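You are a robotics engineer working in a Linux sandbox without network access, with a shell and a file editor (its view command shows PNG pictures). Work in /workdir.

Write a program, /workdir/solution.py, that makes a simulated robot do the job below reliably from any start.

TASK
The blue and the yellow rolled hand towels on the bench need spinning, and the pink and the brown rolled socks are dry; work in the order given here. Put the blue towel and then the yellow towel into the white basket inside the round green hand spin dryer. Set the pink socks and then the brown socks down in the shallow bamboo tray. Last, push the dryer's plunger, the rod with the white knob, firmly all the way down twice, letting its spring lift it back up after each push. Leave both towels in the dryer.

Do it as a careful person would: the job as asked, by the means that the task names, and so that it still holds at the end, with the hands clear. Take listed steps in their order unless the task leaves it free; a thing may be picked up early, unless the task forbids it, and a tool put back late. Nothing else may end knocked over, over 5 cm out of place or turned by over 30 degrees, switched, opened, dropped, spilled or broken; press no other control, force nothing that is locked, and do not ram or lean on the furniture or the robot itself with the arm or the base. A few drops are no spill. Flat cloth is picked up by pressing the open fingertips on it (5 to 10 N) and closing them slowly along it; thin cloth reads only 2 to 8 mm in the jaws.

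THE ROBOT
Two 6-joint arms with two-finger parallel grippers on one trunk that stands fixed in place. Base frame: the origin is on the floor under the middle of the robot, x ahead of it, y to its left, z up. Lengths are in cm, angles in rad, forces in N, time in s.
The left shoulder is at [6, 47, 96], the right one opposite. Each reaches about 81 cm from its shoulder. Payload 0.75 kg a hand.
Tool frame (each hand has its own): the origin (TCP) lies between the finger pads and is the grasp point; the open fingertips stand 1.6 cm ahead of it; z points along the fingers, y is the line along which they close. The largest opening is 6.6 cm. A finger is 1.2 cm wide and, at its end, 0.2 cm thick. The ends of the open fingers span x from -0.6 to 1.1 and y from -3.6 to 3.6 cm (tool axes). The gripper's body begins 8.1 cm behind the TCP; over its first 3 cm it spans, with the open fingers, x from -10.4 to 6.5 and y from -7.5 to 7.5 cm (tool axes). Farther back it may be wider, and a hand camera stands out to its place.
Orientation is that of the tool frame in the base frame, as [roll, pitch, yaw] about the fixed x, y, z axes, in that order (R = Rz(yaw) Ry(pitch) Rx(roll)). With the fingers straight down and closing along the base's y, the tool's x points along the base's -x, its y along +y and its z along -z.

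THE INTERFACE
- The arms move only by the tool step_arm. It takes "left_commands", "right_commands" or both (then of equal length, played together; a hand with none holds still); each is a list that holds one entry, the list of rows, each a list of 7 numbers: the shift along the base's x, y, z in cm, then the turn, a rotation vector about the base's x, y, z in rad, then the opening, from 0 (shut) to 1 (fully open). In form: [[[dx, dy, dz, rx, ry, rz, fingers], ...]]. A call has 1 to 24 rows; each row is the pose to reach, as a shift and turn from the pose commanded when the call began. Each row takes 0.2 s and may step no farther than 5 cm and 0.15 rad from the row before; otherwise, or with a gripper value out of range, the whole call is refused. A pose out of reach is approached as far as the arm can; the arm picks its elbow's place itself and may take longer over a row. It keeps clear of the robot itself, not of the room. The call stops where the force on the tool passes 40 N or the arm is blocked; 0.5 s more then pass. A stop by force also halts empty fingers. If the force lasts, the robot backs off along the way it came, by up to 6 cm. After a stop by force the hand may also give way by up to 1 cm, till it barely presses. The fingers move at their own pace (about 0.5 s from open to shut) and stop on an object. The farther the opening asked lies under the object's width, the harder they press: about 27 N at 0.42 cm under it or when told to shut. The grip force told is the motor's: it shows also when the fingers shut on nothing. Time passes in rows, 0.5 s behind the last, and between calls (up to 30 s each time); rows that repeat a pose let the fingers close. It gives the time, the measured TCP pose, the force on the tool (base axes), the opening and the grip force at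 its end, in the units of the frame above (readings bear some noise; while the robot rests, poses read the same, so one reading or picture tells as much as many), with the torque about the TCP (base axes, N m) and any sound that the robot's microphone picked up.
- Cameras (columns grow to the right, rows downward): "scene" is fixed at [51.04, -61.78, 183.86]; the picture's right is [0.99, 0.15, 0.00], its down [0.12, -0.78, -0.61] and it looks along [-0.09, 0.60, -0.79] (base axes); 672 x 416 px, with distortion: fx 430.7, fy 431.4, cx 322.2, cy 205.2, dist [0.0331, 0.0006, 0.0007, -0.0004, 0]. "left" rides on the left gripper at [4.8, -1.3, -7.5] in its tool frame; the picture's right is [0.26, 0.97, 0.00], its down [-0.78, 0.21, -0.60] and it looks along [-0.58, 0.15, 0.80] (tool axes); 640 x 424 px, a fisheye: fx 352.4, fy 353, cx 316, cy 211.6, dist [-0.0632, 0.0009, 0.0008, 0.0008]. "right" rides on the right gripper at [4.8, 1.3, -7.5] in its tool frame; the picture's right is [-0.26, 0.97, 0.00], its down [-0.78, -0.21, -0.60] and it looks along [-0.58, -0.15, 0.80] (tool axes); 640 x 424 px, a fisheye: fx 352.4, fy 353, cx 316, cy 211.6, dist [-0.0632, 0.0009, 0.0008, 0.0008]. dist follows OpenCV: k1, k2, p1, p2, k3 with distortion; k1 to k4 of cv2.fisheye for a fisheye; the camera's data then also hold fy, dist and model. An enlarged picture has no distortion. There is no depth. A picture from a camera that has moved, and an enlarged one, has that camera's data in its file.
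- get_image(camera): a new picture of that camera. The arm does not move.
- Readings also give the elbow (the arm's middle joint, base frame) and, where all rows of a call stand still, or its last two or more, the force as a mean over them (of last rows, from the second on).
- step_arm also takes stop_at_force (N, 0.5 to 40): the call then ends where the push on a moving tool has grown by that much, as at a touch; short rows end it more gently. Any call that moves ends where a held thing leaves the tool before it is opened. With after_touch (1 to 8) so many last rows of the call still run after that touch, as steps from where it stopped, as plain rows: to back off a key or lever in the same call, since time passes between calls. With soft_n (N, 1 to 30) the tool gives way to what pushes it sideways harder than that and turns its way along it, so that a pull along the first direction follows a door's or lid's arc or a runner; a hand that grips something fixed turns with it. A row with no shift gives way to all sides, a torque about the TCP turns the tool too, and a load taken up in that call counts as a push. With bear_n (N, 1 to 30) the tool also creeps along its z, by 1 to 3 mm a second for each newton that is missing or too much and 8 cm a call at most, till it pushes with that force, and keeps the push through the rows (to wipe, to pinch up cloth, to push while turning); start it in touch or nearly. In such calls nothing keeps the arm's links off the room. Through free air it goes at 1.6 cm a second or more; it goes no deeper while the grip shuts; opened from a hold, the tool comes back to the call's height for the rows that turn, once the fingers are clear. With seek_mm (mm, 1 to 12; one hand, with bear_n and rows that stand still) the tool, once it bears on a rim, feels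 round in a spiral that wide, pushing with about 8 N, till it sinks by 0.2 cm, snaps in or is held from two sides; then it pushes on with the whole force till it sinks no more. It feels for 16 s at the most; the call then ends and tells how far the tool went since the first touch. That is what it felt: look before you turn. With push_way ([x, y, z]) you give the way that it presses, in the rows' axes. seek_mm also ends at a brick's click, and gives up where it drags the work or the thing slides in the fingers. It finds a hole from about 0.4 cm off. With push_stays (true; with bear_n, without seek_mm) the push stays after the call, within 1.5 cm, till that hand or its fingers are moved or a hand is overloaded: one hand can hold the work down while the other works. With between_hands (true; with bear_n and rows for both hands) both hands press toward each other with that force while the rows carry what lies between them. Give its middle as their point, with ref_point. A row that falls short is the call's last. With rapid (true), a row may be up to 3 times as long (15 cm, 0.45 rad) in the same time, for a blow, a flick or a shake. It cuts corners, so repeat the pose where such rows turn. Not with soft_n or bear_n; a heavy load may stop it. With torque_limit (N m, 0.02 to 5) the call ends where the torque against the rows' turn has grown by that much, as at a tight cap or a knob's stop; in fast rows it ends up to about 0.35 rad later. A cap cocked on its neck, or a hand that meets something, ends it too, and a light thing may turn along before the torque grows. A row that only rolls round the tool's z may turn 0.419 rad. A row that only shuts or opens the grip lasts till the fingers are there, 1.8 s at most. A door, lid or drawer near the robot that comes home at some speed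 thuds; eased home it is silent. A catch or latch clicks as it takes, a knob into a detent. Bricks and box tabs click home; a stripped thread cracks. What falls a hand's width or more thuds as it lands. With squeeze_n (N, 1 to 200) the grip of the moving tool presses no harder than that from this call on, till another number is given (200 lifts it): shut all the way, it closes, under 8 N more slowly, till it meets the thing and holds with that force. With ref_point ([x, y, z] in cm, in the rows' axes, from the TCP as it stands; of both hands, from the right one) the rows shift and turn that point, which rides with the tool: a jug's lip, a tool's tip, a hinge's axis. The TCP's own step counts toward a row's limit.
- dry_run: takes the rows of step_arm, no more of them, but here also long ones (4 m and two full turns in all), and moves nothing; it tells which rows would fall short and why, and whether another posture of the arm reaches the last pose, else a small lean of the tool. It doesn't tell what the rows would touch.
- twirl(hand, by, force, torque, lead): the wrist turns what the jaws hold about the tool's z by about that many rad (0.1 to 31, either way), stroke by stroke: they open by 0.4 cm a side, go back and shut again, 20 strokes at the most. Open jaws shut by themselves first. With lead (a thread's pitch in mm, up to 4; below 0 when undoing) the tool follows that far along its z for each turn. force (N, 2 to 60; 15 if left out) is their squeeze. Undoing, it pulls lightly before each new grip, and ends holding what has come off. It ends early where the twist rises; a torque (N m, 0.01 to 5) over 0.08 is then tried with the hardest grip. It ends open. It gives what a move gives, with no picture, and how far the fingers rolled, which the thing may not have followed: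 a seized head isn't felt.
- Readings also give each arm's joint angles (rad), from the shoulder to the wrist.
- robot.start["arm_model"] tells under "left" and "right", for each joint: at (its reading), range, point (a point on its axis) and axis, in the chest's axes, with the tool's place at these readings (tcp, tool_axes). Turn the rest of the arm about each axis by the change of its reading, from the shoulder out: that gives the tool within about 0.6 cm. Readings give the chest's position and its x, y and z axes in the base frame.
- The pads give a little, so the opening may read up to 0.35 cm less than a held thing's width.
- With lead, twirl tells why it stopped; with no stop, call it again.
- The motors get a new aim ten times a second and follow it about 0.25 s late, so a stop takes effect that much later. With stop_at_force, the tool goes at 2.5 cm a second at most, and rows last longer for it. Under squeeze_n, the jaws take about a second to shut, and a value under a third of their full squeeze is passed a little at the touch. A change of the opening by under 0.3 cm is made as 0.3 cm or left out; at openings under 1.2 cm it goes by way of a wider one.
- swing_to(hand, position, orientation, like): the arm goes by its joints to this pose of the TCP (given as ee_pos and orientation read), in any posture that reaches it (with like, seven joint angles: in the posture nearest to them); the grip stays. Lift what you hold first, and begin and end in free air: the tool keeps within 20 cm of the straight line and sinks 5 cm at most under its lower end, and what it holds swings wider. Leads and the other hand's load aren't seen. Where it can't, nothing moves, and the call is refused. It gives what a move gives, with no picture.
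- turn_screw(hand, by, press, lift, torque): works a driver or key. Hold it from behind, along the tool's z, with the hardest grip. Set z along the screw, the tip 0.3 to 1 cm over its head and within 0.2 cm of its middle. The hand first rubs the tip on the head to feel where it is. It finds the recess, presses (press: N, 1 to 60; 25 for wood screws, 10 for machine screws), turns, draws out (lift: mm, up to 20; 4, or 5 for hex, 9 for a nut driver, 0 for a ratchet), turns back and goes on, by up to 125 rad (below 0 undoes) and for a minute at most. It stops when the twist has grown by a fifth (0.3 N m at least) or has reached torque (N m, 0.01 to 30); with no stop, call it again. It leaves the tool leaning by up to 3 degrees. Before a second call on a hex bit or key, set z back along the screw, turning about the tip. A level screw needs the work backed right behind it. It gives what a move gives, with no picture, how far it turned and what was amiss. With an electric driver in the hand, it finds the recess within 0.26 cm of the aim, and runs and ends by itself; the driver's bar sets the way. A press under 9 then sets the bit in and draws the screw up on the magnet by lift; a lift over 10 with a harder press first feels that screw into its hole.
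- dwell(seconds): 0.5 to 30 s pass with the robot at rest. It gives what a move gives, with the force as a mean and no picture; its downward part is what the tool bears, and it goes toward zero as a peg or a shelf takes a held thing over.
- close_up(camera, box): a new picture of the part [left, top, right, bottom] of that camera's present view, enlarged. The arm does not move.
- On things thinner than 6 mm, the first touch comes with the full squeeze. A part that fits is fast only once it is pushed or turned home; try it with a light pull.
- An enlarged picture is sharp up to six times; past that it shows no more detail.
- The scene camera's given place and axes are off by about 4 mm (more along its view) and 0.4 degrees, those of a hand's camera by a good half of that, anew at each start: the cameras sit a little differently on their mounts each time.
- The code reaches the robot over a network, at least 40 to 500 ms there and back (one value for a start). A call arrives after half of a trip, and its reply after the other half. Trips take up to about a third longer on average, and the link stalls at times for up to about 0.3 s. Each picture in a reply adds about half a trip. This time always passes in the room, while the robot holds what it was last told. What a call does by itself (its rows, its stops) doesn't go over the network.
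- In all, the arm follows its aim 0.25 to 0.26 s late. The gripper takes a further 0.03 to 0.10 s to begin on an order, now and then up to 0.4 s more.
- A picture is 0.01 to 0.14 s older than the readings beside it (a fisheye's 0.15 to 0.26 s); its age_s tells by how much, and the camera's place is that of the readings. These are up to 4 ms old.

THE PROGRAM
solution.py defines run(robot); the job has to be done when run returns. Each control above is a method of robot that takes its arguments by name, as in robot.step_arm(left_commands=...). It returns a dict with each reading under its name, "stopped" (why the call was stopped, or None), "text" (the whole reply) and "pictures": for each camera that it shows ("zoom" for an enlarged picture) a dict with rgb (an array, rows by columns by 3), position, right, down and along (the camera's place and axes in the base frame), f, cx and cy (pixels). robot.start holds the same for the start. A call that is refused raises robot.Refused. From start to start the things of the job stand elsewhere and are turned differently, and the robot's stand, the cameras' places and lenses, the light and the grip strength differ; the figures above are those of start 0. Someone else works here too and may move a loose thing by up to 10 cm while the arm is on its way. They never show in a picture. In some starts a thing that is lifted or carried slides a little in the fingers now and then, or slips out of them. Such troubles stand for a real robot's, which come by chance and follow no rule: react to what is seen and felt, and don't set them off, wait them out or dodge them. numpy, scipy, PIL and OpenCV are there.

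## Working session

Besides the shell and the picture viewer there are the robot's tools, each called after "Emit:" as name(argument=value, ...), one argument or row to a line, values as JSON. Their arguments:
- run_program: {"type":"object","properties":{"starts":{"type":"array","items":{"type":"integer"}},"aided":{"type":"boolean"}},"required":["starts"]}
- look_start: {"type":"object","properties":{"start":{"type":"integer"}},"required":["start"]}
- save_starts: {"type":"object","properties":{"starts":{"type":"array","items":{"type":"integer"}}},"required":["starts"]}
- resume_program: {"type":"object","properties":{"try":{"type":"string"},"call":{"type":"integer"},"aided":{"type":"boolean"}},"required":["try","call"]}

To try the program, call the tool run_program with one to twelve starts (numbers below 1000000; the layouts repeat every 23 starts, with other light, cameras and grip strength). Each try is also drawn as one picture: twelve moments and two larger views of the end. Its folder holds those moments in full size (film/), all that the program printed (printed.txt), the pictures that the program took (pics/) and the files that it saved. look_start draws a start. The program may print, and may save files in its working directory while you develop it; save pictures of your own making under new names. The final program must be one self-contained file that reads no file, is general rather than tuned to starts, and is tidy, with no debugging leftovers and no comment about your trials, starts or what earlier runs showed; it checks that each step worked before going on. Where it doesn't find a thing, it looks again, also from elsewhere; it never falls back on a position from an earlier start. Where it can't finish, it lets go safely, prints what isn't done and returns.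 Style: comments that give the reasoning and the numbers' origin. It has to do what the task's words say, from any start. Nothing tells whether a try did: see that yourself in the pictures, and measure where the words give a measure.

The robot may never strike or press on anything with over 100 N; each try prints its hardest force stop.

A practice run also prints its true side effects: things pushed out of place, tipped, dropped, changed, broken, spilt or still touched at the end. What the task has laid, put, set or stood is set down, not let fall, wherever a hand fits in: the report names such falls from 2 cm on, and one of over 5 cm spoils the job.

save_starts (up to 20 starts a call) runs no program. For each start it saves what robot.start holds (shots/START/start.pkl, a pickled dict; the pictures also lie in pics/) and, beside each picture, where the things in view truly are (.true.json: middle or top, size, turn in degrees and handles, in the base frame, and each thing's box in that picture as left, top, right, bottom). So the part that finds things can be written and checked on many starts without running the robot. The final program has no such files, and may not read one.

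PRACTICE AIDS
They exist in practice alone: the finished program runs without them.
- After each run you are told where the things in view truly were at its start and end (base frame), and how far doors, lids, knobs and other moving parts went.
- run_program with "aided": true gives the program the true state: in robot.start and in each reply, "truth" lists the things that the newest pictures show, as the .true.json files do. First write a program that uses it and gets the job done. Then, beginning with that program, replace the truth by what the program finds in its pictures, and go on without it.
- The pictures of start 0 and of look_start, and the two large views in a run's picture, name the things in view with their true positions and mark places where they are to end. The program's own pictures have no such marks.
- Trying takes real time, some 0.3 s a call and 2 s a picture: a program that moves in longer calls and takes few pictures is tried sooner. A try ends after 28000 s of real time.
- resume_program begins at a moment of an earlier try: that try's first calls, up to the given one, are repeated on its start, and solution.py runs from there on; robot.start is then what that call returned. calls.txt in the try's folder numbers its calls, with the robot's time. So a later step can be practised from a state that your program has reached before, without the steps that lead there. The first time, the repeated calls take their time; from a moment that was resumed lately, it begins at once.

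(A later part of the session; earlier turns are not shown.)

```bash
cd /workdir/dev; wc -l src/*.py; cat src/60_job.py
```

```text
  122 src/00_head.py
  130 src/10_picture.py
  254 src/20_find.py
  154 src/30_model.py
  294 src/40_plan.py
  154 src/50_arm.py
  581 src/60_job.py
 1689 total

# ---------------------------------------------------------------- what is known about the bench

TOWELS, SOCKS = ("blue", "yellow"), ("pink", "brown")
# How far a hand may truly be from where it is thought to be. At first this includes
# the scene camera's error, since all places are kept in that camera's terms.
Doubt = namedtuple("Doubt", "shift turn")
FIRST_DOUBT, NEW_POSTURE_DOUBT, SAME_POSTURE_DOUBT = Doubt(1.5, 0.06), Doubt(0.6, 0.04), Doubt(0.3, 0.015)
HOLDING_DOUBT = Doubt(0.5, 0.02)        # a held roll leaves too little of the picture for a large correction
BEARINGS = np.radians(np.arange(360.0))
# Evidence for the tray: it scores 5 to 8 in full view; one of its sides and some grain score about 3 at most.
TRAY_FOUND, TRAY_CONFIRMED = 4.0, 3.0


def apart(first, second):
    return np.linalg.norm((first - second)[:2])


def well_seen(point, camera):
    """From afar and at a flat angle, a hand's camera can't tell how far off a thing is."""
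    distance = np.linalg.norm(point - camera)
    return distance < 20 or distance < min(60, 2.4 * (camera[2] - point[2]))


class Bench:
    """Where the things are, kept up to date from the pictures."""

    def __init__(self, link, arms):
        self.link, self.arms = link, arms
        self.overview = self.tub = self.tray = self.between = None
        self.plunger_votes = np.zeros(len(BEARINGS))
        self.rolls, self.unsure = {}, {"tray", *ROLL_SIZE}

    @property
    def plunger_bearing(self):
        return BEARINGS[self.plunger_votes.argmax()]

    @property
    def plunger_found(self):
        """Whether the best bearing leads all others by as much as one plain view of the housing gives."""
        elsewhere = np.cos(BEARINGS - self.plunger_bearing) < np.cos(0.45)
        return self.plunger_votes.max() > self.plunger_votes[elsewhere].max() + 1

    @property
    def knob_top(self):
        return np.append(self.tub.centre[:2], KNOB_TOP) + PLUNGER_OFFSET * heading(self.plunger_bearing)

    @property
    def tray_middle(self):
        return np.append(self.tray[:2], TRAY_FLOOR)

    @property
    def basket_middle(self):
        return np.append(self.tub.centre[:2], BASKET_FLOOR)

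    def loose_colours(self):
        return [colour for colour in ROLL_SIZE if all(arm.colour != colour for arm in self.arms)]

    def obstacles(self, arm=None, without=None, knob=True):
        """What stands in the way; with an arm given, the other arm too unless it is at home."""
        others = [other for other in self.arms if arm not in (None, other) and not other.at_home]
        spheres = (others[0].body().centres(others[0].joints), others[0].body().radii) if others else None
        # A finger may brush a roll that lies in the basket or the tray, so such a roll counts as thinner.
        rolls = [Cylinder(roll.centre, roll.axis, roll.radius - 0.7 * self.in_place(colour), roll.half)
                 for colour, roll in self.rolls.items() if colour in self.loose_colours() and colour != without]
        return Obstacles(self.tub.centre, self.plunger_bearing, self.tray, rolls, spheres, knob)

    def in_place(self, colour):
        if colour in self.unsure or colour not in self.loose_colours():
            return False
        roll = self.rolls[colour]
        if colour in TOWELS:
            return apart(roll.centre, self.tub.centre) < BASKET_RADIUS + 1
        ends = roll.centre + np.outer([1, -1], roll.half * roll.axis) - self.tray_middle
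        return bool((np.abs(ends @ about(2, self.tray[2]))[:, :2] < TRAY_HALF - 0.3).all())

    def site(self, colour):
        """Where this roll belongs."""
        pair, middle, reach = (TOWELS, self.basket_middle, 5.5) if colour in TOWELS else (SOCKS, self.tray_middle, 6.5)
        return SimpleNamespace(middle=middle, reach=reach, empty=not any(map(self.in_place, pair)),
                               entry=TUB_TOP + 5 if colour in TOWELS else TRAY_TOP + 10)

    def note_free_stretch(self):
        """The bench between tub and tray. It starts 4 cm before the tub's axis, well behind the front edge."""
        middle = np.array([self.tub.centre[0] + 8, (self.tub.centre[1] + self.tray[1]) / 2, BENCH_Z])
        self.between = SimpleNamespace(middle=middle, reach=12, empty=False, entry=BENCH_Z + 11)

    def scene_picture(self, middle=None, span=0):
        """A new picture from the fixed camera; enlarged to a square of the bench, if one is given."""
        if middle is None:
            self.overview = Picture(self.link.call("get_image", camera="scene")["pictures"]["scene"])
            return self.overview
        corners = self.overview.project(middle + span * np.array([[1, 1, 0], [1, -1, 0], [-1, 1, 0], [-1, -1, 0]]))
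        box = np.concatenate([corners.min(0), corners.max(0)]).clip(0, np.tile(self.overview.size, 2))
        return Picture(self.link.call("close_up", camera="scene", box=box.round().tolist())["pictures"]["zoom"])

    def hand_picture(self, arm):
        picture = Picture(self.link.call("get_image", camera=arm.side)["pictures"][arm.side])
        position, axes, _, _ = forward(arm.side, arm.joints)
        picture.hide_fingers(position, axes, arm.width)
        picture.shift(position, arm.shift, Rotation.from_matrix(arm.twist).as_rotvec())
        return picture

    def note_tub(self, picture):
        tub, share = find_tub(picture)
        if tub is not None and (self.tub is None or (share > 0.4 and apart(tub.centre, self.tub.centre) > 2)):
            self.unsure.update(colour for colour in TOWELS if self.in_place(colour))
            self.tub = tub
            self.doubt_plunger()
            self.note_plunger(picture)

    def doubt_plunger(self):
        """Keep the plunger's bearing as a guess only, which the next good view overrules."""
        self.plunger_votes = 0.2 * np.maximum(self.plunger_votes - self.plunger_votes.max(), -1)

    def note_plunger(self, picture):
        self.plunger_votes += plunger_agreement(picture, self.tub, BEARINGS)

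    def note_tray(self, picture, middle=None, span=25):
        """Look for the tray around its last place, or around `middle`; a new place needs the stronger evidence."""
        tray, evidence = find_tray(picture, self.tray if middle is None else middle, span)
        moved = self.tray is None or apart(tray, self.tray) > 3
        if evidence > (TRAY_FOUND if moved else TRAY_CONFIRMED):
            if moved:
                self.unsure.update([colour for colour in SOCKS if self.in_place(colour)])
            self.tray = tray
            self.unsure.discard("tray")

    def sight_rolls(self, picture):
        """The rolls in a picture. One whose place is sure may have been moved by 10 cm, if it shows clearly."""
        sightings = {}
        for colour in self.loose_colours():
            known = self.rolls.get(colour)
            seen = find_roll(picture, colour, self.tub, known)
            if seen and (colour in self.unsure or apart(seen.roll.centre, known.centre) < (14 if seen.clear else 4.5)):
                sightings[colour] = seen
        return sightings

    def note_rolls(self, picture, sightings, placed):
        """Take over the places measured in a picture, and doubt those that show bare bench."""
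        for colour in self.loose_colours():
            known = self.rolls.get(colour)
            if colour in placed:
                if sightings[colour].clear:
                    self.unsure.discard(colour)
                if sightings[colour].clear or colour in self.unsure or apart(placed[colour].centre, known.centre) < 2.5:
                    self.rolls[colour] = placed[colour]
            elif colour not in sightings and colour not in self.unsure:
                if picture.sample(picture.masks["wood"], known.core()).all():
                    self.unsure.add(colour)

    def glance(self):
        """Check with the scene camera whether someone has moved anything."""
        picture = self.scene_picture((self.basket_middle + self.tray_middle) / 2, 42)
        self.note_tub(picture)
        sightings = self.sight_rolls(picture)
        # A hand's camera measures better, so only what is new is taken from this one.
        self.note_rolls(picture, sightings, {
            colour: seen.roll for colour, seen in sightings.items()
            if colour in self.unsure or apart(seen.roll.centre, self.rolls[colour].centre) > 3})
        return picture

    def look(self, arm, doubt=NEW_POSTURE_DOUBT, target=None):
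        """Take a hand's picture, and correct the hand's pose and the rolls' places by it.
        The `target` is a roll that the hand points at, so it is measured from any angle."""
        if not arm.corrections:
            doubt = FIRST_DOUBT
        elif doubt != SAME_POSTURE_DOUBT:
            arm.recall_correction()
        picture, pivot = self.hand_picture(arm), arm.pose[0]
        sightings = {colour: seen for colour, seen in self.sight_rolls(picture).items()
                     if colour == target or well_seen(seen.roll.centre, picture.origin)}
        marks = {colour: roll for colour, roll in self.rolls.items() if colour not in self.unsure}
        offset, twist, placed = register(picture, pivot, self.tub, marks, sightings, doubt)
        arm.shift, arm.twist = arm.shift + offset, turn(twist) @ arm.twist
        picture.shift(pivot, offset, twist)
        if not arm.colour:
            arm.corrections.append((arm.joints, arm.shift, arm.twist))
            self.note_plunger(picture)
        self.note_rolls(picture, sightings, placed)
        return picture


# ---------------------------------------------------------------- the job

ATTEMPTS = 7
# In cm a row. The basket is geared to about 11 rad/s for each cm/s of the plunger: this gives some 300 turns
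# a minute, and from 400 on the towels would climb its wall.
PUSH_PACE = 0.6


class Job:
    def __init__(self, robot):
        self.link = Link(robot)
        self.arms = [Arm(self.link, side) for side in SIDES]
        self.bench = Bench(self.link, self.arms)
        self.views = []             # what was looked at lately, and along which ray
        self.pushes = 0
        # The arm that best lays the present roll in its place, and the cost of passing the roll to it.
        self.taker, self.relay_cost, self.relayed = None, RELAY_COST, np.inf

    def other(self, arm):
        return self.arms[1 - self.arms.index(arm)]

    def holder(self):
        return next((arm for arm in self.arms if arm.colour), None)

    def go_home(self, arm):
        if not arm.at_home:
            arm.travel(arm.home, self.bench.obstacles(arm))

    def travel(self, arm, pose):
        """Bring a hand to a pose, with the other arm out of the way."""
        self.go_home(self.other(arm))
        if not arm.colour:
            arm.opening = OPENING
        arm.travel_to(pose, self.bench.obstacles(arm))

    def inspect(self, target, arm=None):
        """Look at a place from above, with the given arm or the better placed one, from a new direction."""
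        tried = [ray for place, ray in self.views if apart(place, target) < 8]
        arm, view = min(((arm, plan_view(arm, target, self.bench.tub, self.bench.obstacles(), tried))
                         for arm in ([arm] if arm else self.arms)), key=lambda option: option[1].cost)
        self.views.append((target, view.ray))
        self.travel(arm, view.pose)
        return self.bench.look(arm)

    def survey(self):
        """Find the dryer and the tray; if the scene camera doesn't show them, the hands look round."""
        bench, everywhere = self.bench, np.array([50.0, 15.0, BENCH_Z])

        def pictures():
            yield bench.scene_picture()
            yield bench.scene_picture(everywhere, 50)
            # At their home height the hands pass over all that stands on the bench.
            for swing in (0.0, 0.5, 0.9, 0.0):
                for arm in self.arms:
                    inward = np.array([-swing * np.sign(SHOULDER[arm.side][1]), 0, 0, 0, 0, 0])
                    arm.follow(np.linspace(arm.joints, arm.home + inward, 20), 3.5)
                    yield bench.hand_picture(arm)
                yield bench.scene_picture(everywhere, 50)

        for picture in pictures():
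            bench.note_tub(picture)
            if "tray" in bench.unsure:
                bench.note_tray(picture, everywhere, 45)
            if bench.tub is not None and "tray" not in bench.unsure:
                bench.note_plunger(bench.glance())
                bench.note_free_stretch()
                return
        raise Setback("the dryer or the tray is nowhere to be seen")

    def locate_plunger(self):
        """The tub may hide the plunger from the scene camera; then a hand looks at its likeliest place."""
        for _ in range(4):
            if not self.bench.plunger_found:
                self.inspect(self.bench.knob_top)

    def locate_tray(self):
        """Make sure of the tray's place: by the scene camera, else from above, else by a new survey."""
        bench = self.bench
        bench.note_tray(bench.scene_picture(bench.tray_middle, 26))
        for _ in range(2):
            if "tray" in bench.unsure:
                bench.note_tray(self.inspect(bench.tray_middle))
        if "tray" in bench.unsure:
            for arm in self.arms:
                self.go_home(arm)
            self.survey()

    def locate(self, colour):
        """Make sure of a roll's place: by the scene camera, else from above its last place and all over the bench."""
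        bench = self.bench
        bench.glance()
        between = bench.between.middle
        places = [None, None, between, bench.basket_middle, None, bench.tray_middle - [15, 0, 0],
                  between + [15, 0, 0], None, between - [15, 0, 0]]
        for place in places:
            if colour not in bench.unsure:
                return
            if place is not None or colour in bench.rolls:
                self.inspect(bench.rolls[colour].centre if place is None else place)
        if colour in bench.unsure:
            raise Setback(f"the {colour} roll is nowhere to be seen")

    def check_in(self, arm):
        """Before an arm first goes near anything, its camera finds out where the hand truly is. Tells if it just did."""
        if arm.corrections:
            return False
        tub, tray = self.bench.basket_middle, self.bench.tray_middle
        target = tub + UP * 10 if arm.side == "right" else (tub + 2 * tray) / 3 - [8, 0, 0]
        self.inspect(target, arm)
        return True

    def laying_cost(self, arm, colour, hold=Hold(0.0, 0.2, 0.0)):
        """What it would cost this arm to lay the roll down where it belongs."""
        return plan_release(arm, colour, hold, self.bench.site(colour), self.bench.obstacles(without=colour)).cost

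    def choose_grasp(self, colour):
        """The arm and grasp that bring the roll to its place best, if need be by way of a second grasp."""
        roll, obstacles = self.bench.rolls[colour], self.bench.obstacles(without=colour)
        laying = {arm: self.laying_cost(arm, colour) for arm in self.arms}
        self.taker = min(laying, key=laying.get)
        if laying[self.taker] > HOPELESS:
            raise Setback(f"no hand reaches the {colour} roll's place")
        self.relayed = self.relay_cost + laying[self.taker]
        grasps = [(arm, plan_grasp(arm, roll, obstacles, bearing(roll.axis) + flip))
                  for arm in self.arms for flip in (0, np.pi)]
        grasps.sort(key=lambda option: option[1].cost)
        best, least = grasps[0], np.inf
        for arm, grasp in grasps:
            # Of two like grasps, the one that needs less turning of the wrist is quicker.
            total = grasp.cost + 0.1 * abs(arm.body().joints_for(*grasp.pose)[0][5] - arm.joints[5])
            if grasp.cost < HOPELESS and total + laying[self.taker] < least:
                direct = self.laying_cost(arm, colour, grasp.hold) if laying[arm] < self.relayed else np.inf
                if total + min(direct, self.relayed) < least:
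                    best, least = (arm, grasp), total + min(direct, self.relayed)
        return best

    def look_again(self, arm, colour, doubt):
        """Measure a roll that the hand is about to touch; gives how far it is from where it was thought to be."""
        before = self.bench.rolls[colour]
        picture = self.bench.look(arm, doubt, colour)
        roll = self.bench.rolls[colour]
        if roll is before:
            # If no outline fits, the place where it lay has at least to show its colour and no bare bench.
            seen, bare, _, _ = outline_shares(picture, roll, picture.masks[colour])
            if seen < 0.3 or bare > 0.05:
                self.bench.unsure.add(colour)
                raise Setback(f"the {colour} roll is no longer there")
        if apart(roll.centre, before.centre) > 3 or abs(roll.axis @ before.axis) < 0.9:
            raise Setback(f"the {colour} roll lies otherwise than planned")
        # Along its axis, a roll's place is both less well seen and of less matter.
        moved = roll.centre - before.centre
        return np.linalg.norm(moved - 0.6 * (moved @ roll.axis) * roll.axis)

    def rake(self, colour):
        """Draw a roll nearer that is too far off for a sure grasp; tell whether there was a way."""
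        bench = self.bench
        arm, plan = min(((arm, plan_rake(arm, bench.rolls[colour], bench.obstacles(without=colour))) for arm in self.arms),
                        key=lambda option: option[1].cost)
        if plan.cost > HOPELESS:
            return False
        self.check_in(arm)
        self.travel(arm, plan.hover)
        for doubt in (NEW_POSTURE_DOUBT, SAME_POSTURE_DOUBT):
            self.look_again(arm, colour, doubt)
        plan = plan_rake(arm, bench.rolls[colour], bench.obstacles(without=colour), plan.values)
        arm.opening = PRODDING_WIDTH
        bench.unsure.add(colour)
        arm.settle_at(plan.above, 0.7)
        arm.settle_at(plan.start, 0.5)
        arm.move_to(plan.end, 1.0)
        arm.move_to((plan.end[0] + UP * 6, plan.end[1]))
        return True

    def pick(self, colour, arm, grasp):
        bench = self.bench
        self.travel(arm, grasp.hover)
        # The hand looks from there and again with its fingertips 1 cm from the roll, until two looks agree.
        for looks in range(5):
            error = self.look_again(arm, colour, SAME_POSTURE_DOUBT if looks else NEW_POSTURE_DOUBT)
            grasp = plan_grasp(arm, bench.rolls[colour], bench.obstacles(without=colour), grasp.way, grasp.values)
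            if grasp.cost > HOPELESS:
                raise Setback(f"the {colour} roll has no room for the fingers")
            if looks and error < 0.6:
                break
            arm.move_to(grasp.poised)
        else:
            raise Setback(f"the {colour} roll doesn't lie still")
        if apart(arm.pose[0], grasp.poised[0]) > 0.6:
            arm.move_to(grasp.poised)
        if not arm.settle_at(grasp.pose, 0.5) and np.linalg.norm(arm.pose[0] - grasp.pose[0]) > 1.2:
            raise Setback(f"the fingers don't get round the {colour} roll")
        if np.linalg.norm(grasp.shut[0] - grasp.pose[0]) > 0.4:
            # Sprung lightly against the bench, the lower finger stays there while the upper one comes down.
            arm.move_to(grasp.shut)
        arm.colour, arm.hold = colour, grasp.hold
        arm.set_fingers(0.0)
        self.check_hold(arm)
        arm.move_to(grasp.hover, 2.0)
        self.check_hold(arm)

    def check_hold(self, arm):
        """Squeezed, a roll keeps a third of its width at least; empty fingers shut all the way."""
        if arm.colour and arm.width < 0.2 * ROLL_SIZE[arm.colour][0]:
            colour, arm.colour = arm.colour, None
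            self.bench.rolls[colour] = lying_roll(colour, arm.pose[0], bearing(arm.pose[1][:, 0]))
            self.bench.unsure.add(colour)
            raise Setback(f"the {colour} roll isn't in the fingers")

    def lay_down(self, arm, release):
        """Lower the held roll onto its floor, open there, and rise clear of it."""
        colour = arm.colour
        if release.cost > HOPELESS:
            raise Setback(f"the place for the {colour} roll isn't free")
        arm.travel_to(release.above, self.bench.obstacles(arm), 2.0)
        self.check_hold(arm)
        if not arm.settle_at(release.pose, 0.6) and arm.pose[0][2] > release.pose[0][2] + 1.5:
            raise Setback(f"something is in the {colour} roll's way")
        arm.set_fingers(release_width(colour))
        arm.colour, self.bench.rolls[colour] = None, release.roll
        arm.move_to(release.above)

    def put_down(self, arm):
        """Lay the held roll where it belongs; where this grasp is too awkward for that, on the bench for a new one."""
        bench, colour = self.bench, arm.colour
        site = bench.site(colour)
        release = plan_release(arm, colour, arm.hold, site, bench.obstacles())
        if release.cost > min(self.relayed, HOPELESS):
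            relay = plan_relay(arm, self.taker, colour, arm.hold, bench.between, bench.obstacles())
            if relay.cost < HOPELESS and self.relayed + relay.cost < release.cost:
                self.travel(arm, plan_entry(arm, relay, bench.between.entry, bench.obstacles()))
                self.check_hold(arm)
                bench.glance()
                bench.look(arm, HOLDING_DOUBT)
                self.lay_down(arm, plan_relay(arm, self.taker, colour, arm.hold, bench.between, bench.obstacles(), relay.values))
                self.relay_cost *= 4
                return
        if release.cost > HOPELESS:
            raise Setback(f"the {arm.side} hand can't lay the {colour} roll down")
        self.travel(arm, plan_entry(arm, release, site.entry, bench.obstacles()))
        self.check_hold(arm)
        picture = bench.glance()
        if colour in SOCKS:
            bench.note_tray(picture)
        bench.look(arm, HOLDING_DOUBT)
        if apart(bench.site(colour).middle, site.middle) > 3:
            raise Setback(f"the {colour} roll's place has been moved")
        self.lay_down(arm, plan_release(arm, colour, arm.hold, bench.site(colour), bench.obstacles(), release.values))
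        # The roll counts as put away only once it, and the tray round a sock, have been seen anew.
        bench.unsure.add(colour)
        if colour in TOWELS:
            arm.travel_to(plan_entry(arm, release, site.entry, bench.obstacles()), bench.obstacles(arm), 2.5)
            self.inspect(site.middle, arm)
        else:
            bench.unsure.add("tray")
            bench.note_tray(self.inspect(site.middle, arm))

    def deliver(self, colour):
        """Carry a roll from wherever it is until it is seen in its place."""
        bench = self.bench
        for rounds in range(8):
            if not self.holder():
                if colour in SOCKS and (not bench.in_place(colour) or "tray" in bench.unsure):
                    self.locate_tray()
                self.locate(colour)
                if bench.in_place(colour):
                    return
                arm, grasp = self.choose_grasp(colour)
                if grasp.shallow and rounds < 4 and self.rake(colour):
                    continue
                if grasp.cost > HOPELESS:
                    raise Setback(f"no hand gets round the {colour} roll")
                if self.check_in(arm):
                    arm, grasp = self.choose_grasp(colour)
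                self.pick(colour, arm, grasp)
            self.put_down(self.holder())
        raise Setback(f"the {colour} roll doesn't stay in its place")

    def find_knob(self, arm):
        """The knob's top as the hand's camera sees it; it has to be all the way up."""
        picture = self.bench.look(arm)
        line = np.arange(-4, 4.1, 0.25)
        places = self.bench.knob_top + np.stack(np.meshgrid(line, line, 0), -1).reshape(-1, 3)
        scores = knob_agreement(picture, places)
        # From here the raised knob scores over 0.95; 5 cm lower it looks smaller and scores 0.6.
        if scores.max() < 0.7:
            self.bench.doubt_plunger()
            raise Setback("the plunger's knob isn't seen at its rest")
        return peak(places, scores)

    def push_down(self, arm, top, axes):
        """One stroke: down until the plunger's stop halts the hand."""
        touching = drawn_back(top, axes, FINGERTIP)[0]
        arm.set_fingers(PRODDING_WIDTH)
        arm.settle_at((touching + UP * 1.2, axes), 0.5)
        depth = touching[2] - arm.pose[0][2]
        # The spring holds the soft arm back by 1 to 2 cm, so the first stretch ends short of the stop.
        step = PLUNGER_TRAVEL - depth
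        for _ in range(12):
            try:
                arm.press_down(step, PUSH_PACE)
            except Setback:
                # A stop by force lets the hand give way, so it is judged by the depth before it.
                if depth + step > PLUNGER_TRAVEL - 0.8 and depth > PLUNGER_TRAVEL / 2:
                    return
                break
            before, depth = depth, touching[2] - arm.pose[0][2]
            if depth - before < 0.35 * step and depth > PLUNGER_TRAVEL - 1.2:
                return
            if depth > PLUNGER_TRAVEL + 1.5:
                break
            # Each further 0.5 cm of command is about 5 N more, and is followed unless the stop is reached.
            step = np.clip(PLUNGER_TRAVEL - 0.5 - depth, 0.5, 1.2)
            # A strong spring and the joints' friction together read close to the 40 N that end a call.
            # The rest is then pushed in one go, since the arm follows for 0.25 s past such a stop.
            if arm.force > 30 and depth > PLUNGER_TRAVEL - 1.5:
                step = max(PLUNGER_TRAVEL + 1 - depth, 0.5)
        raise Setback("the plunger wasn't pushed to its stop")

    def pump(self):
        bench = self.bench
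        bench.note_plunger(bench.glance())
        self.locate_plunger()
        arm, plan = min(((arm, plan_push(arm, bench.knob_top, bench.obstacles(knob=False))) for arm in self.arms),
                        key=lambda option: option[1].cost)
        if plan.cost > HOPELESS:
            raise Setback("no hand reaches the plunger")
        self.check_in(arm)
        self.travel(arm, drawn_back(bench.knob_top + UP * 5, plan.axes, FINGERTIP))
        top = self.find_knob(arm)
        while self.pushes < 2:
            self.push_down(arm, top, plan.axes)
            self.pushes += 1
            arm.settle_at(drawn_back(top + UP * 5, plan.axes, FINGERTIP), 1.5)
            arm.set_fingers(OPENING)
            top = self.find_knob(arm)

    def recover(self):
        """After a setback: learn whether a held roll is still there, and draw the hands back from what they are near."""
        holder = self.holder()
        for arm in sorted(self.arms, key=lambda arm: arm is holder):
            try:
                arm.set_fingers(0.0 if arm.colour else max(arm.opening, 5.2))
                self.check_hold(arm)
            except Setback as setback:
                print(setback)
            body = arm.body()
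            if self.bench.tub is not None and self.bench.tray is not None and not arm.at_home:
                obstacles = self.bench.obstacles(arm)
                ways_out = [arm.pose, drawn_back(*arm.pose, 5), (arm.pose[0] + UP * 5, arm.pose[1])]
                arm.move_to(min(ways_out, key=lambda pose: body.cost_at(*pose, obstacles, HOVERING_ROOM)))

    def persist(self, step, *arguments):
        """Try a step again until it works; tell whether it did."""
        self.views, self.relay_cost = [], RELAY_COST
        for attempt in range(ATTEMPTS):
            try:
                if attempt:
                    self.recover()
                step(*arguments)
                return True
            except Setback as setback:
                print(f"{step.__name__} {' '.join(arguments)}: {setback}")
        return False

    def withdraw(self):
        """Lay down on the bench whatever is still held, and bring both hands home."""
        bench, arm = self.bench, self.holder()
        if arm:
            self.go_home(self.other(arm))
            self.lay_down(arm, plan_release(arm, arm.colour, arm.hold, bench.between, bench.obstacles()))
        for arm in self.arms:
            self.go_home(arm)

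    def work(self):
        """Do the steps in their order, and give the first one that failed."""
        bench = self.bench
        if not self.persist(self.survey):
            return "anything: the dryer or the tray wasn't found"
        self.persist(self.locate_plunger)
        # The second round costs nothing unless a roll has been moved since it was put away.
        for colour in 2 * (*TOWELS, *SOCKS):
            if not bench.in_place(colour) and not self.persist(self.deliver, colour):
                return f"putting the {colour} roll away, and all that follows it"
        if not self.persist(self.pump):
            return f"the plunger's two pushes ({self.pushes} made)"
        self.persist(bench.glance)
        for colour in ROLL_SIZE:
            if not (colour in bench.unsure or bench.in_place(colour) or self.persist(self.deliver, colour)):
                return f"putting back the {colour} roll, which has left its place"
        return None


def run(robot):
    job = Job(robot)
    undone = job.work()
    if job.bench.tub is not None and job.bench.tray is not None:
        job.persist(job.withdraw)
    print(f"Not done: {undone}." if undone else "Done.")
```

```bash
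cd /workdir/dev; cat src/00_head.py src/50_arm.py; cat t33.py
```

```text
"""Load a hand spin dryer with two towels, put two sock rolls in a tray, and pump the dryer twice.

Lengths are in cm, forces in N, and angles in rad unless a name or comment says degrees.
"""
from collections import namedtuple
from types import SimpleNamespace

import cv2
import numpy as np
from scipy.optimize import least_squares
from scipy.spatial.transform import Rotation

UP = np.array([0.0, 0.0, 1.0])

# The things of the job, as measured in enlarged pictures.
BENCH_Z = 85.0
TUB_RADIUS, TUB_FOOT_RADIUS, TUB_TOP = 13.0, 12.5, 105.0
BASKET_RADIUS, BASKET_TOP = 11.0, 103.0
BASKET_FLOOR_RADIUS, BASKET_FLOOR = 10.0, 90.2
PLUNGER_OFFSET, PLUNGER_TRAVEL = 16.5, 7.0      # from the tub's axis; from rest to its stop
KNOB_RADIUS, KNOB_THICKNESS, KNOB_TOP = 3.0, 2.0, 107.5
HOUSING_HALF, HOUSING_TOP = 3.5, 97.5           # the green block that carries the plunger
TRAY_HALF, TRAY_FLOOR, TRAY_TOP = np.array([10.0, 7.5]), 85.4, 86.8
ROLL_SIZE = {"blue": (2.1, 6.25), "yellow": (2.1, 6.25),     # radius, half length
             "pink": (2.75, 4.25), "brown": (2.75, 4.25)}


def unit(v):
    return v / np.linalg.norm(v, axis=-1, keepdims=True)


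def heading(angle):
    """The level unit vector at this angle from the base's x."""
    angle = np.asarray(angle, float)
    return np.stack([np.cos(angle), np.sin(angle), np.zeros_like(angle)], -1)


def bearing(v):
    return np.arctan2(v[..., 1], v[..., 0])


def turn(rotation_vector):
    return Rotation.from_rotvec(rotation_vector).as_matrix()


def turn_between(start, end):
    """The rotation vector, in base axes, that takes one orientation to another."""
    return Rotation.from_matrix(end @ np.swapaxes(start, -1, -2)).as_rotvec()


def about(axis, angle):
    """Rotation matrices about the x (0), y (1) or z (2) axis, for an array of angles."""
    angle = np.asarray(angle, float)
    i, j = (axis + 1) % 3, (axis + 2) % 3
    m = np.zeros(angle.shape + (3, 3))
    m[..., axis, axis] = 1
    m[..., i, i] = m[..., j, j] = np.cos(angle)
    m[..., j, i] = np.sin(angle)
    m[..., i, j] = -np.sin(angle)
    return m


class Cylinder:
    """A roll, the tub or the knob; `foot` is the radius at the end that the axis points away from."""

    def __init__(self, centre, axis, radius, half, foot=None):
        self.centre, self.axis = np.array(centre, float), unit(np.array(axis, float))
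        self.radius, self.half = radius, half
        self.foot = radius if foot is None else foot

    def moved(self, centre, axis=None):
        return Cylinder(centre, self.axis if axis is None else axis, self.radius, self.half, self.foot)

    def core(self):
        """Five points along the axis, well within the body."""
        return self.centre + np.outer(np.linspace(-1, 1, 5), (self.half - 1.5) * self.axis)

    def ray_gap(self, origin, rays):
        """How far each ray passes outside (+) or inside (-) the outline.

        A convex body is the meet of its tangent planes, so this is the largest distance
        to a tangent plane among those that run parallel to the ray.
        """
        cos = rays @ self.axis
        along = self.axis - cos[:, None] * rays
        sin = np.maximum(np.linalg.norm(along, axis=1), 1e-6)
        along /= sin[:, None]
        offset = origin - self.centre
        u, v = along @ offset, np.abs(np.cross(rays, along) @ offset)
        phi = np.linspace(0, np.pi, 37)
        axial = sin[:, None] * np.cos(phi)
        radial = np.sqrt(1 - np.minimum(axial ** 2, 1))
        support = np.maximum(self.half * axial + self.radius * radial,
                             -self.half * axial + self.foot * radial)
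        return (u[:, None] * np.cos(phi) + v[:, None] * np.sin(phi) - support).max(1)

    def distance(self, points):
        """Signed distance of points from the surface."""
        offset = points - self.centre
        along = offset @ self.axis
        across = np.sqrt(np.maximum((offset ** 2).sum(-1) - along ** 2, 0))
        return corner_distance(across - self.radius, np.abs(along) - self.half)


def corner_distance(a, b):
    """Signed distance from a body, given the distances from two of its faces that meet squarely."""
    return np.hypot(np.maximum(a, 0), np.maximum(b, 0)) + np.minimum(np.maximum(a, b), 0)


def lying_roll(colour, xy, angle, floor=BENCH_Z):
    radius, half = ROLL_SIZE[colour]
    return Cylinder([xy[0], xy[1], floor + radius], heading(angle), radius, half)


def standing_tub(xy):
    return Cylinder([xy[0], xy[1], (TUB_TOP + BENCH_Z) / 2], UP, TUB_RADIUS,
                    (TUB_TOP - BENCH_Z) / 2, TUB_FOOT_RADIUS)


def raised_knob(xy):
    return Cylinder([xy[0], xy[1], KNOB_TOP - KNOB_THICKNESS / 2], UP, KNOB_RADIUS, KNOB_THICKNESS / 2 - 0.2)


# ---------------------------------------------------------------- moving

class Setback(Exception):
    """A step didn't work out; the job looks again and tries anew."""


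class Link:
    """The robot and its latest readings."""

    def __init__(self, robot):
        self.robot, self.readings = robot, robot.start

    def call(self, control, **arguments):
        try:
            reply = getattr(self.robot, control)(**arguments)
        except self.robot.Refused as refusal:
            raise Setback(f"{control} was refused: {refusal}") from None
        if "left_width" in reply:
            self.readings = reply
        return reply


# By how much each joint stays behind its command in the way that it moves; fitted to readings in free air.
FRICTION_LAG = np.array([0.0033, 0.018, 0.0075, 0.005, 0.0055, 0.003])
SQUEEZE = 18.0          # holds a roll of 40 g many times over, and leaves it round enough to lie as it is laid


def sag(side, joints):
    """What the command needs on top of the joint angles to carry the arm's weight; from the same fit."""
    reach = np.linalg.norm((forward(side, joints)[2] - SHOULDER[side])[:2])
    return np.array([0, -0.0005 * reach, -0.0056, 0, 0, 0])


class Arm:
    """One arm. Poses are true ones: `shift` and `twist`, found with its camera, lead there from the readings."""

    def __init__(self, link, side):
        self.link, self.side = link, side
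        self.shift, self.twist = np.zeros(3), np.eye(3)
        self.home = self.joints
        self.aim = self.home + sag(side, self.home)
        self.way = np.zeros(6)                  # for each joint, -1 to 1: the way that it last moved
        self.opening = self.width
        self.colour = self.hold = None          # the roll in the fingers
        self.corrections = []                   # joints, shift and twist from earlier looks
        # The straighter the elbow, the larger a force the joints' friction reads as: 30 N at this angle.
        self.easy_bend = 0.92

    @property
    def joints(self):
        # The third reading belongs to no joint, and the left arm counts its rolling joints the other way.
        mirror = -1 if self.side == "left" else 1
        return np.delete(self.link.readings[f"{self.side}_joint angles"], 2) * [mirror, 1, 1, mirror, 1, mirror]

    @property
    def width(self):
        return self.link.readings[f"{self.side}_width"]

    @property
    def force(self):
        return np.linalg.norm(self.link.readings[f"{self.side}_wrist_force"])

    @property
    def pose(self):
        position, axes, _, _ = forward(self.side, self.joints)
        return position + self.shift, self.twist @ axes

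    @property
    def at_home(self):
        return np.abs(self.joints - self.home).max() < 0.1

    def body(self):
        return Body(self, self.width, self.hold.load(self.colour) if self.colour else None)

    def recall_correction(self):
        """The readings' error depends on the posture, so the looks from like postures tell most about it."""
        joints, shifts, twists = zip(*self.corrections)
        weights = (0.2 + ((np.array(joints) - self.joints)[:, :5] ** 2).sum(1)) ** -2
        self.shift = np.average(shifts, 0, weights)
        self.twist = Rotation.from_matrix(twists).mean(weights).as_matrix()

    def send(self, aims, **options):
        """Command these joint angles, one in each row."""
        for rows in np.array_split(aims, -(-len(aims) // 23)):
            start, start_axes, _, _ = forward(self.side, self.aim)
            positions, axes, _, _ = forward(self.side, rows)
            commands = np.column_stack([positions - start, turn_between(start_axes, axes),
                                        np.full(len(rows), min(self.opening / OPENING, 1.0))])
            stopped = self.link.call("step_arm", **{f"{self.side}_commands": [commands.tolist()]}, **options)["stopped"]
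            self.aim = self.joints if stopped else rows[-1]
            if stopped:
                if self.joints[2] < self.easy_bend:
                    self.easy_bend = min(self.easy_bend + 0.1, 1.2)
                raise Setback(stopped)

    def follow(self, path, pace):
        """Go along finely spaced joint angles at `pace` cm a row, aiming ahead by what the soft joints lag."""
        unexplained = self.aim - self.joints - sag(self.side, self.joints) - FRICTION_LAG * self.way
        aims = [self.aim]
        for before, joints in zip(path, path[1:]):
            self.way = np.clip(self.way + (joints - before) / 0.003, -1, 1)
            # What the lag had beyond its model is taken to hold nearby only.
            fading = np.exp(-((joints - path[0]) ** 2).sum())
            aims.append(joints + sag(self.side, joints) + FRICTION_LAG * self.way + fading * unexplained)
        aims = np.clip(aims, JOINT_LOW - 0.1, JOINT_HIGH + [0.1, 0.05, 0.1, 0.1, 0.07, 0.1])
        positions, axes, _, _ = forward(self.side, aims)
        rows = np.append(0, np.cumsum(np.maximum(np.linalg.norm(np.diff(positions, axis=0), axis=1) / pace,
                                                 np.linalg.norm(turn_between(axes[:-1], axes[1:]), axis=1) / 0.13)))
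        marks = np.linspace(0, rows[-1], int(rows[-1]) + 2)[1:]
        self.send(np.column_stack([np.interp(marks, rows, angles) for angles in aims.T]))

    def travel(self, goal, obstacles, pace=3.5):
        """Go to these joint angles round what is in the way."""
        path, overlap = plan_route(self.body(), self.joints, goal, obstacles)
        if overlap > 0.8:
            raise Setback(f"the {self.side} arm has no free way")
        self.follow(path, pace)

    def joints_at(self, pose):
        joints, excess = self.body().joints_for(*pose)
        if excess.max() > 2:
            raise Setback(f"the {self.side} arm can't reach there")
        return np.clip(joints, JOINT_LOW, JOINT_HIGH)

    def travel_to(self, pose, obstacles, pace=3.5):
        self.travel(self.joints_at(pose), obstacles, pace)

    def move_to(self, pose, pace=1.5):
        """Go straight to a pose nearby."""
        (start, start_axes), (position, axes) = self.pose, pose
        t = np.linspace(0, 1, 12)[:, None]
        path = self.joints_at((start + t * (position - start), turn(t * turn_between(start_axes, axes)) @ start_axes))
        path[0] = self.joints
        self.follow(path, pace)

    def settle_at(self, pose, within):
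        """Go straight there, and make up for what the joints' friction has left."""
        for _ in range(3):
            self.move_to(pose, 1.2)
            if np.linalg.norm(self.pose[0] - pose[0]) < within:
                return True
        return False

    def press_down(self, distance, pace):
        """Lower the command evenly, whatever the hand meets."""
        position, axes, _, _ = forward(self.side, self.aim)
        drops = np.linspace(0, distance, int(np.ceil(distance / pace)) + 1)[1:, None]
        self.send(inverse(self.side, position - UP * drops, axes)[0])

    def set_fingers(self, opening):
        self.opening = opening
        self.send(self.aim[None], squeeze_n=SQUEEZE)

from rec import *
import os
ds=[d for d in sorted(glob.glob('/workdir/runs/0*')) if int(d.split('/')[-1][:3])>=int(sys.argv[1]) and os.path.exists(d+'/rec2.pkl')]
for d in ds:
    name=d.split('/')[-1]; run=f"{int(name[:3])}_{name.split('start')[1]}"; T0,L,N=rec(run); o=run+' '; k=0
    for i,e in enumerate(L):
        if e['stack'][-1]=='press_down':
            sd='left' if 'left_commands' in e['args'] else 'right'; r=e['readings']
            if L[i-1]['stack'][-1]!='press_down':
                k+=1
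                if k==2: break
                f=L[i-1]['readings'][sd+'_wrist_force']; o+=f"{sd[0]} e{r[sd+'_joint angles'][3]:.2f} free {f[0]:.0f},{f[2]:.0f} |"
            f=r[sd+'_wrist_force']; o+=f" {109.1-r[sd+'_ee_pos'][2]:.1f}:{f[2]:.0f}/{np.linalg.norm(f):.0f}" if not e['stopped'] else ' STOP'
    print(o)
```

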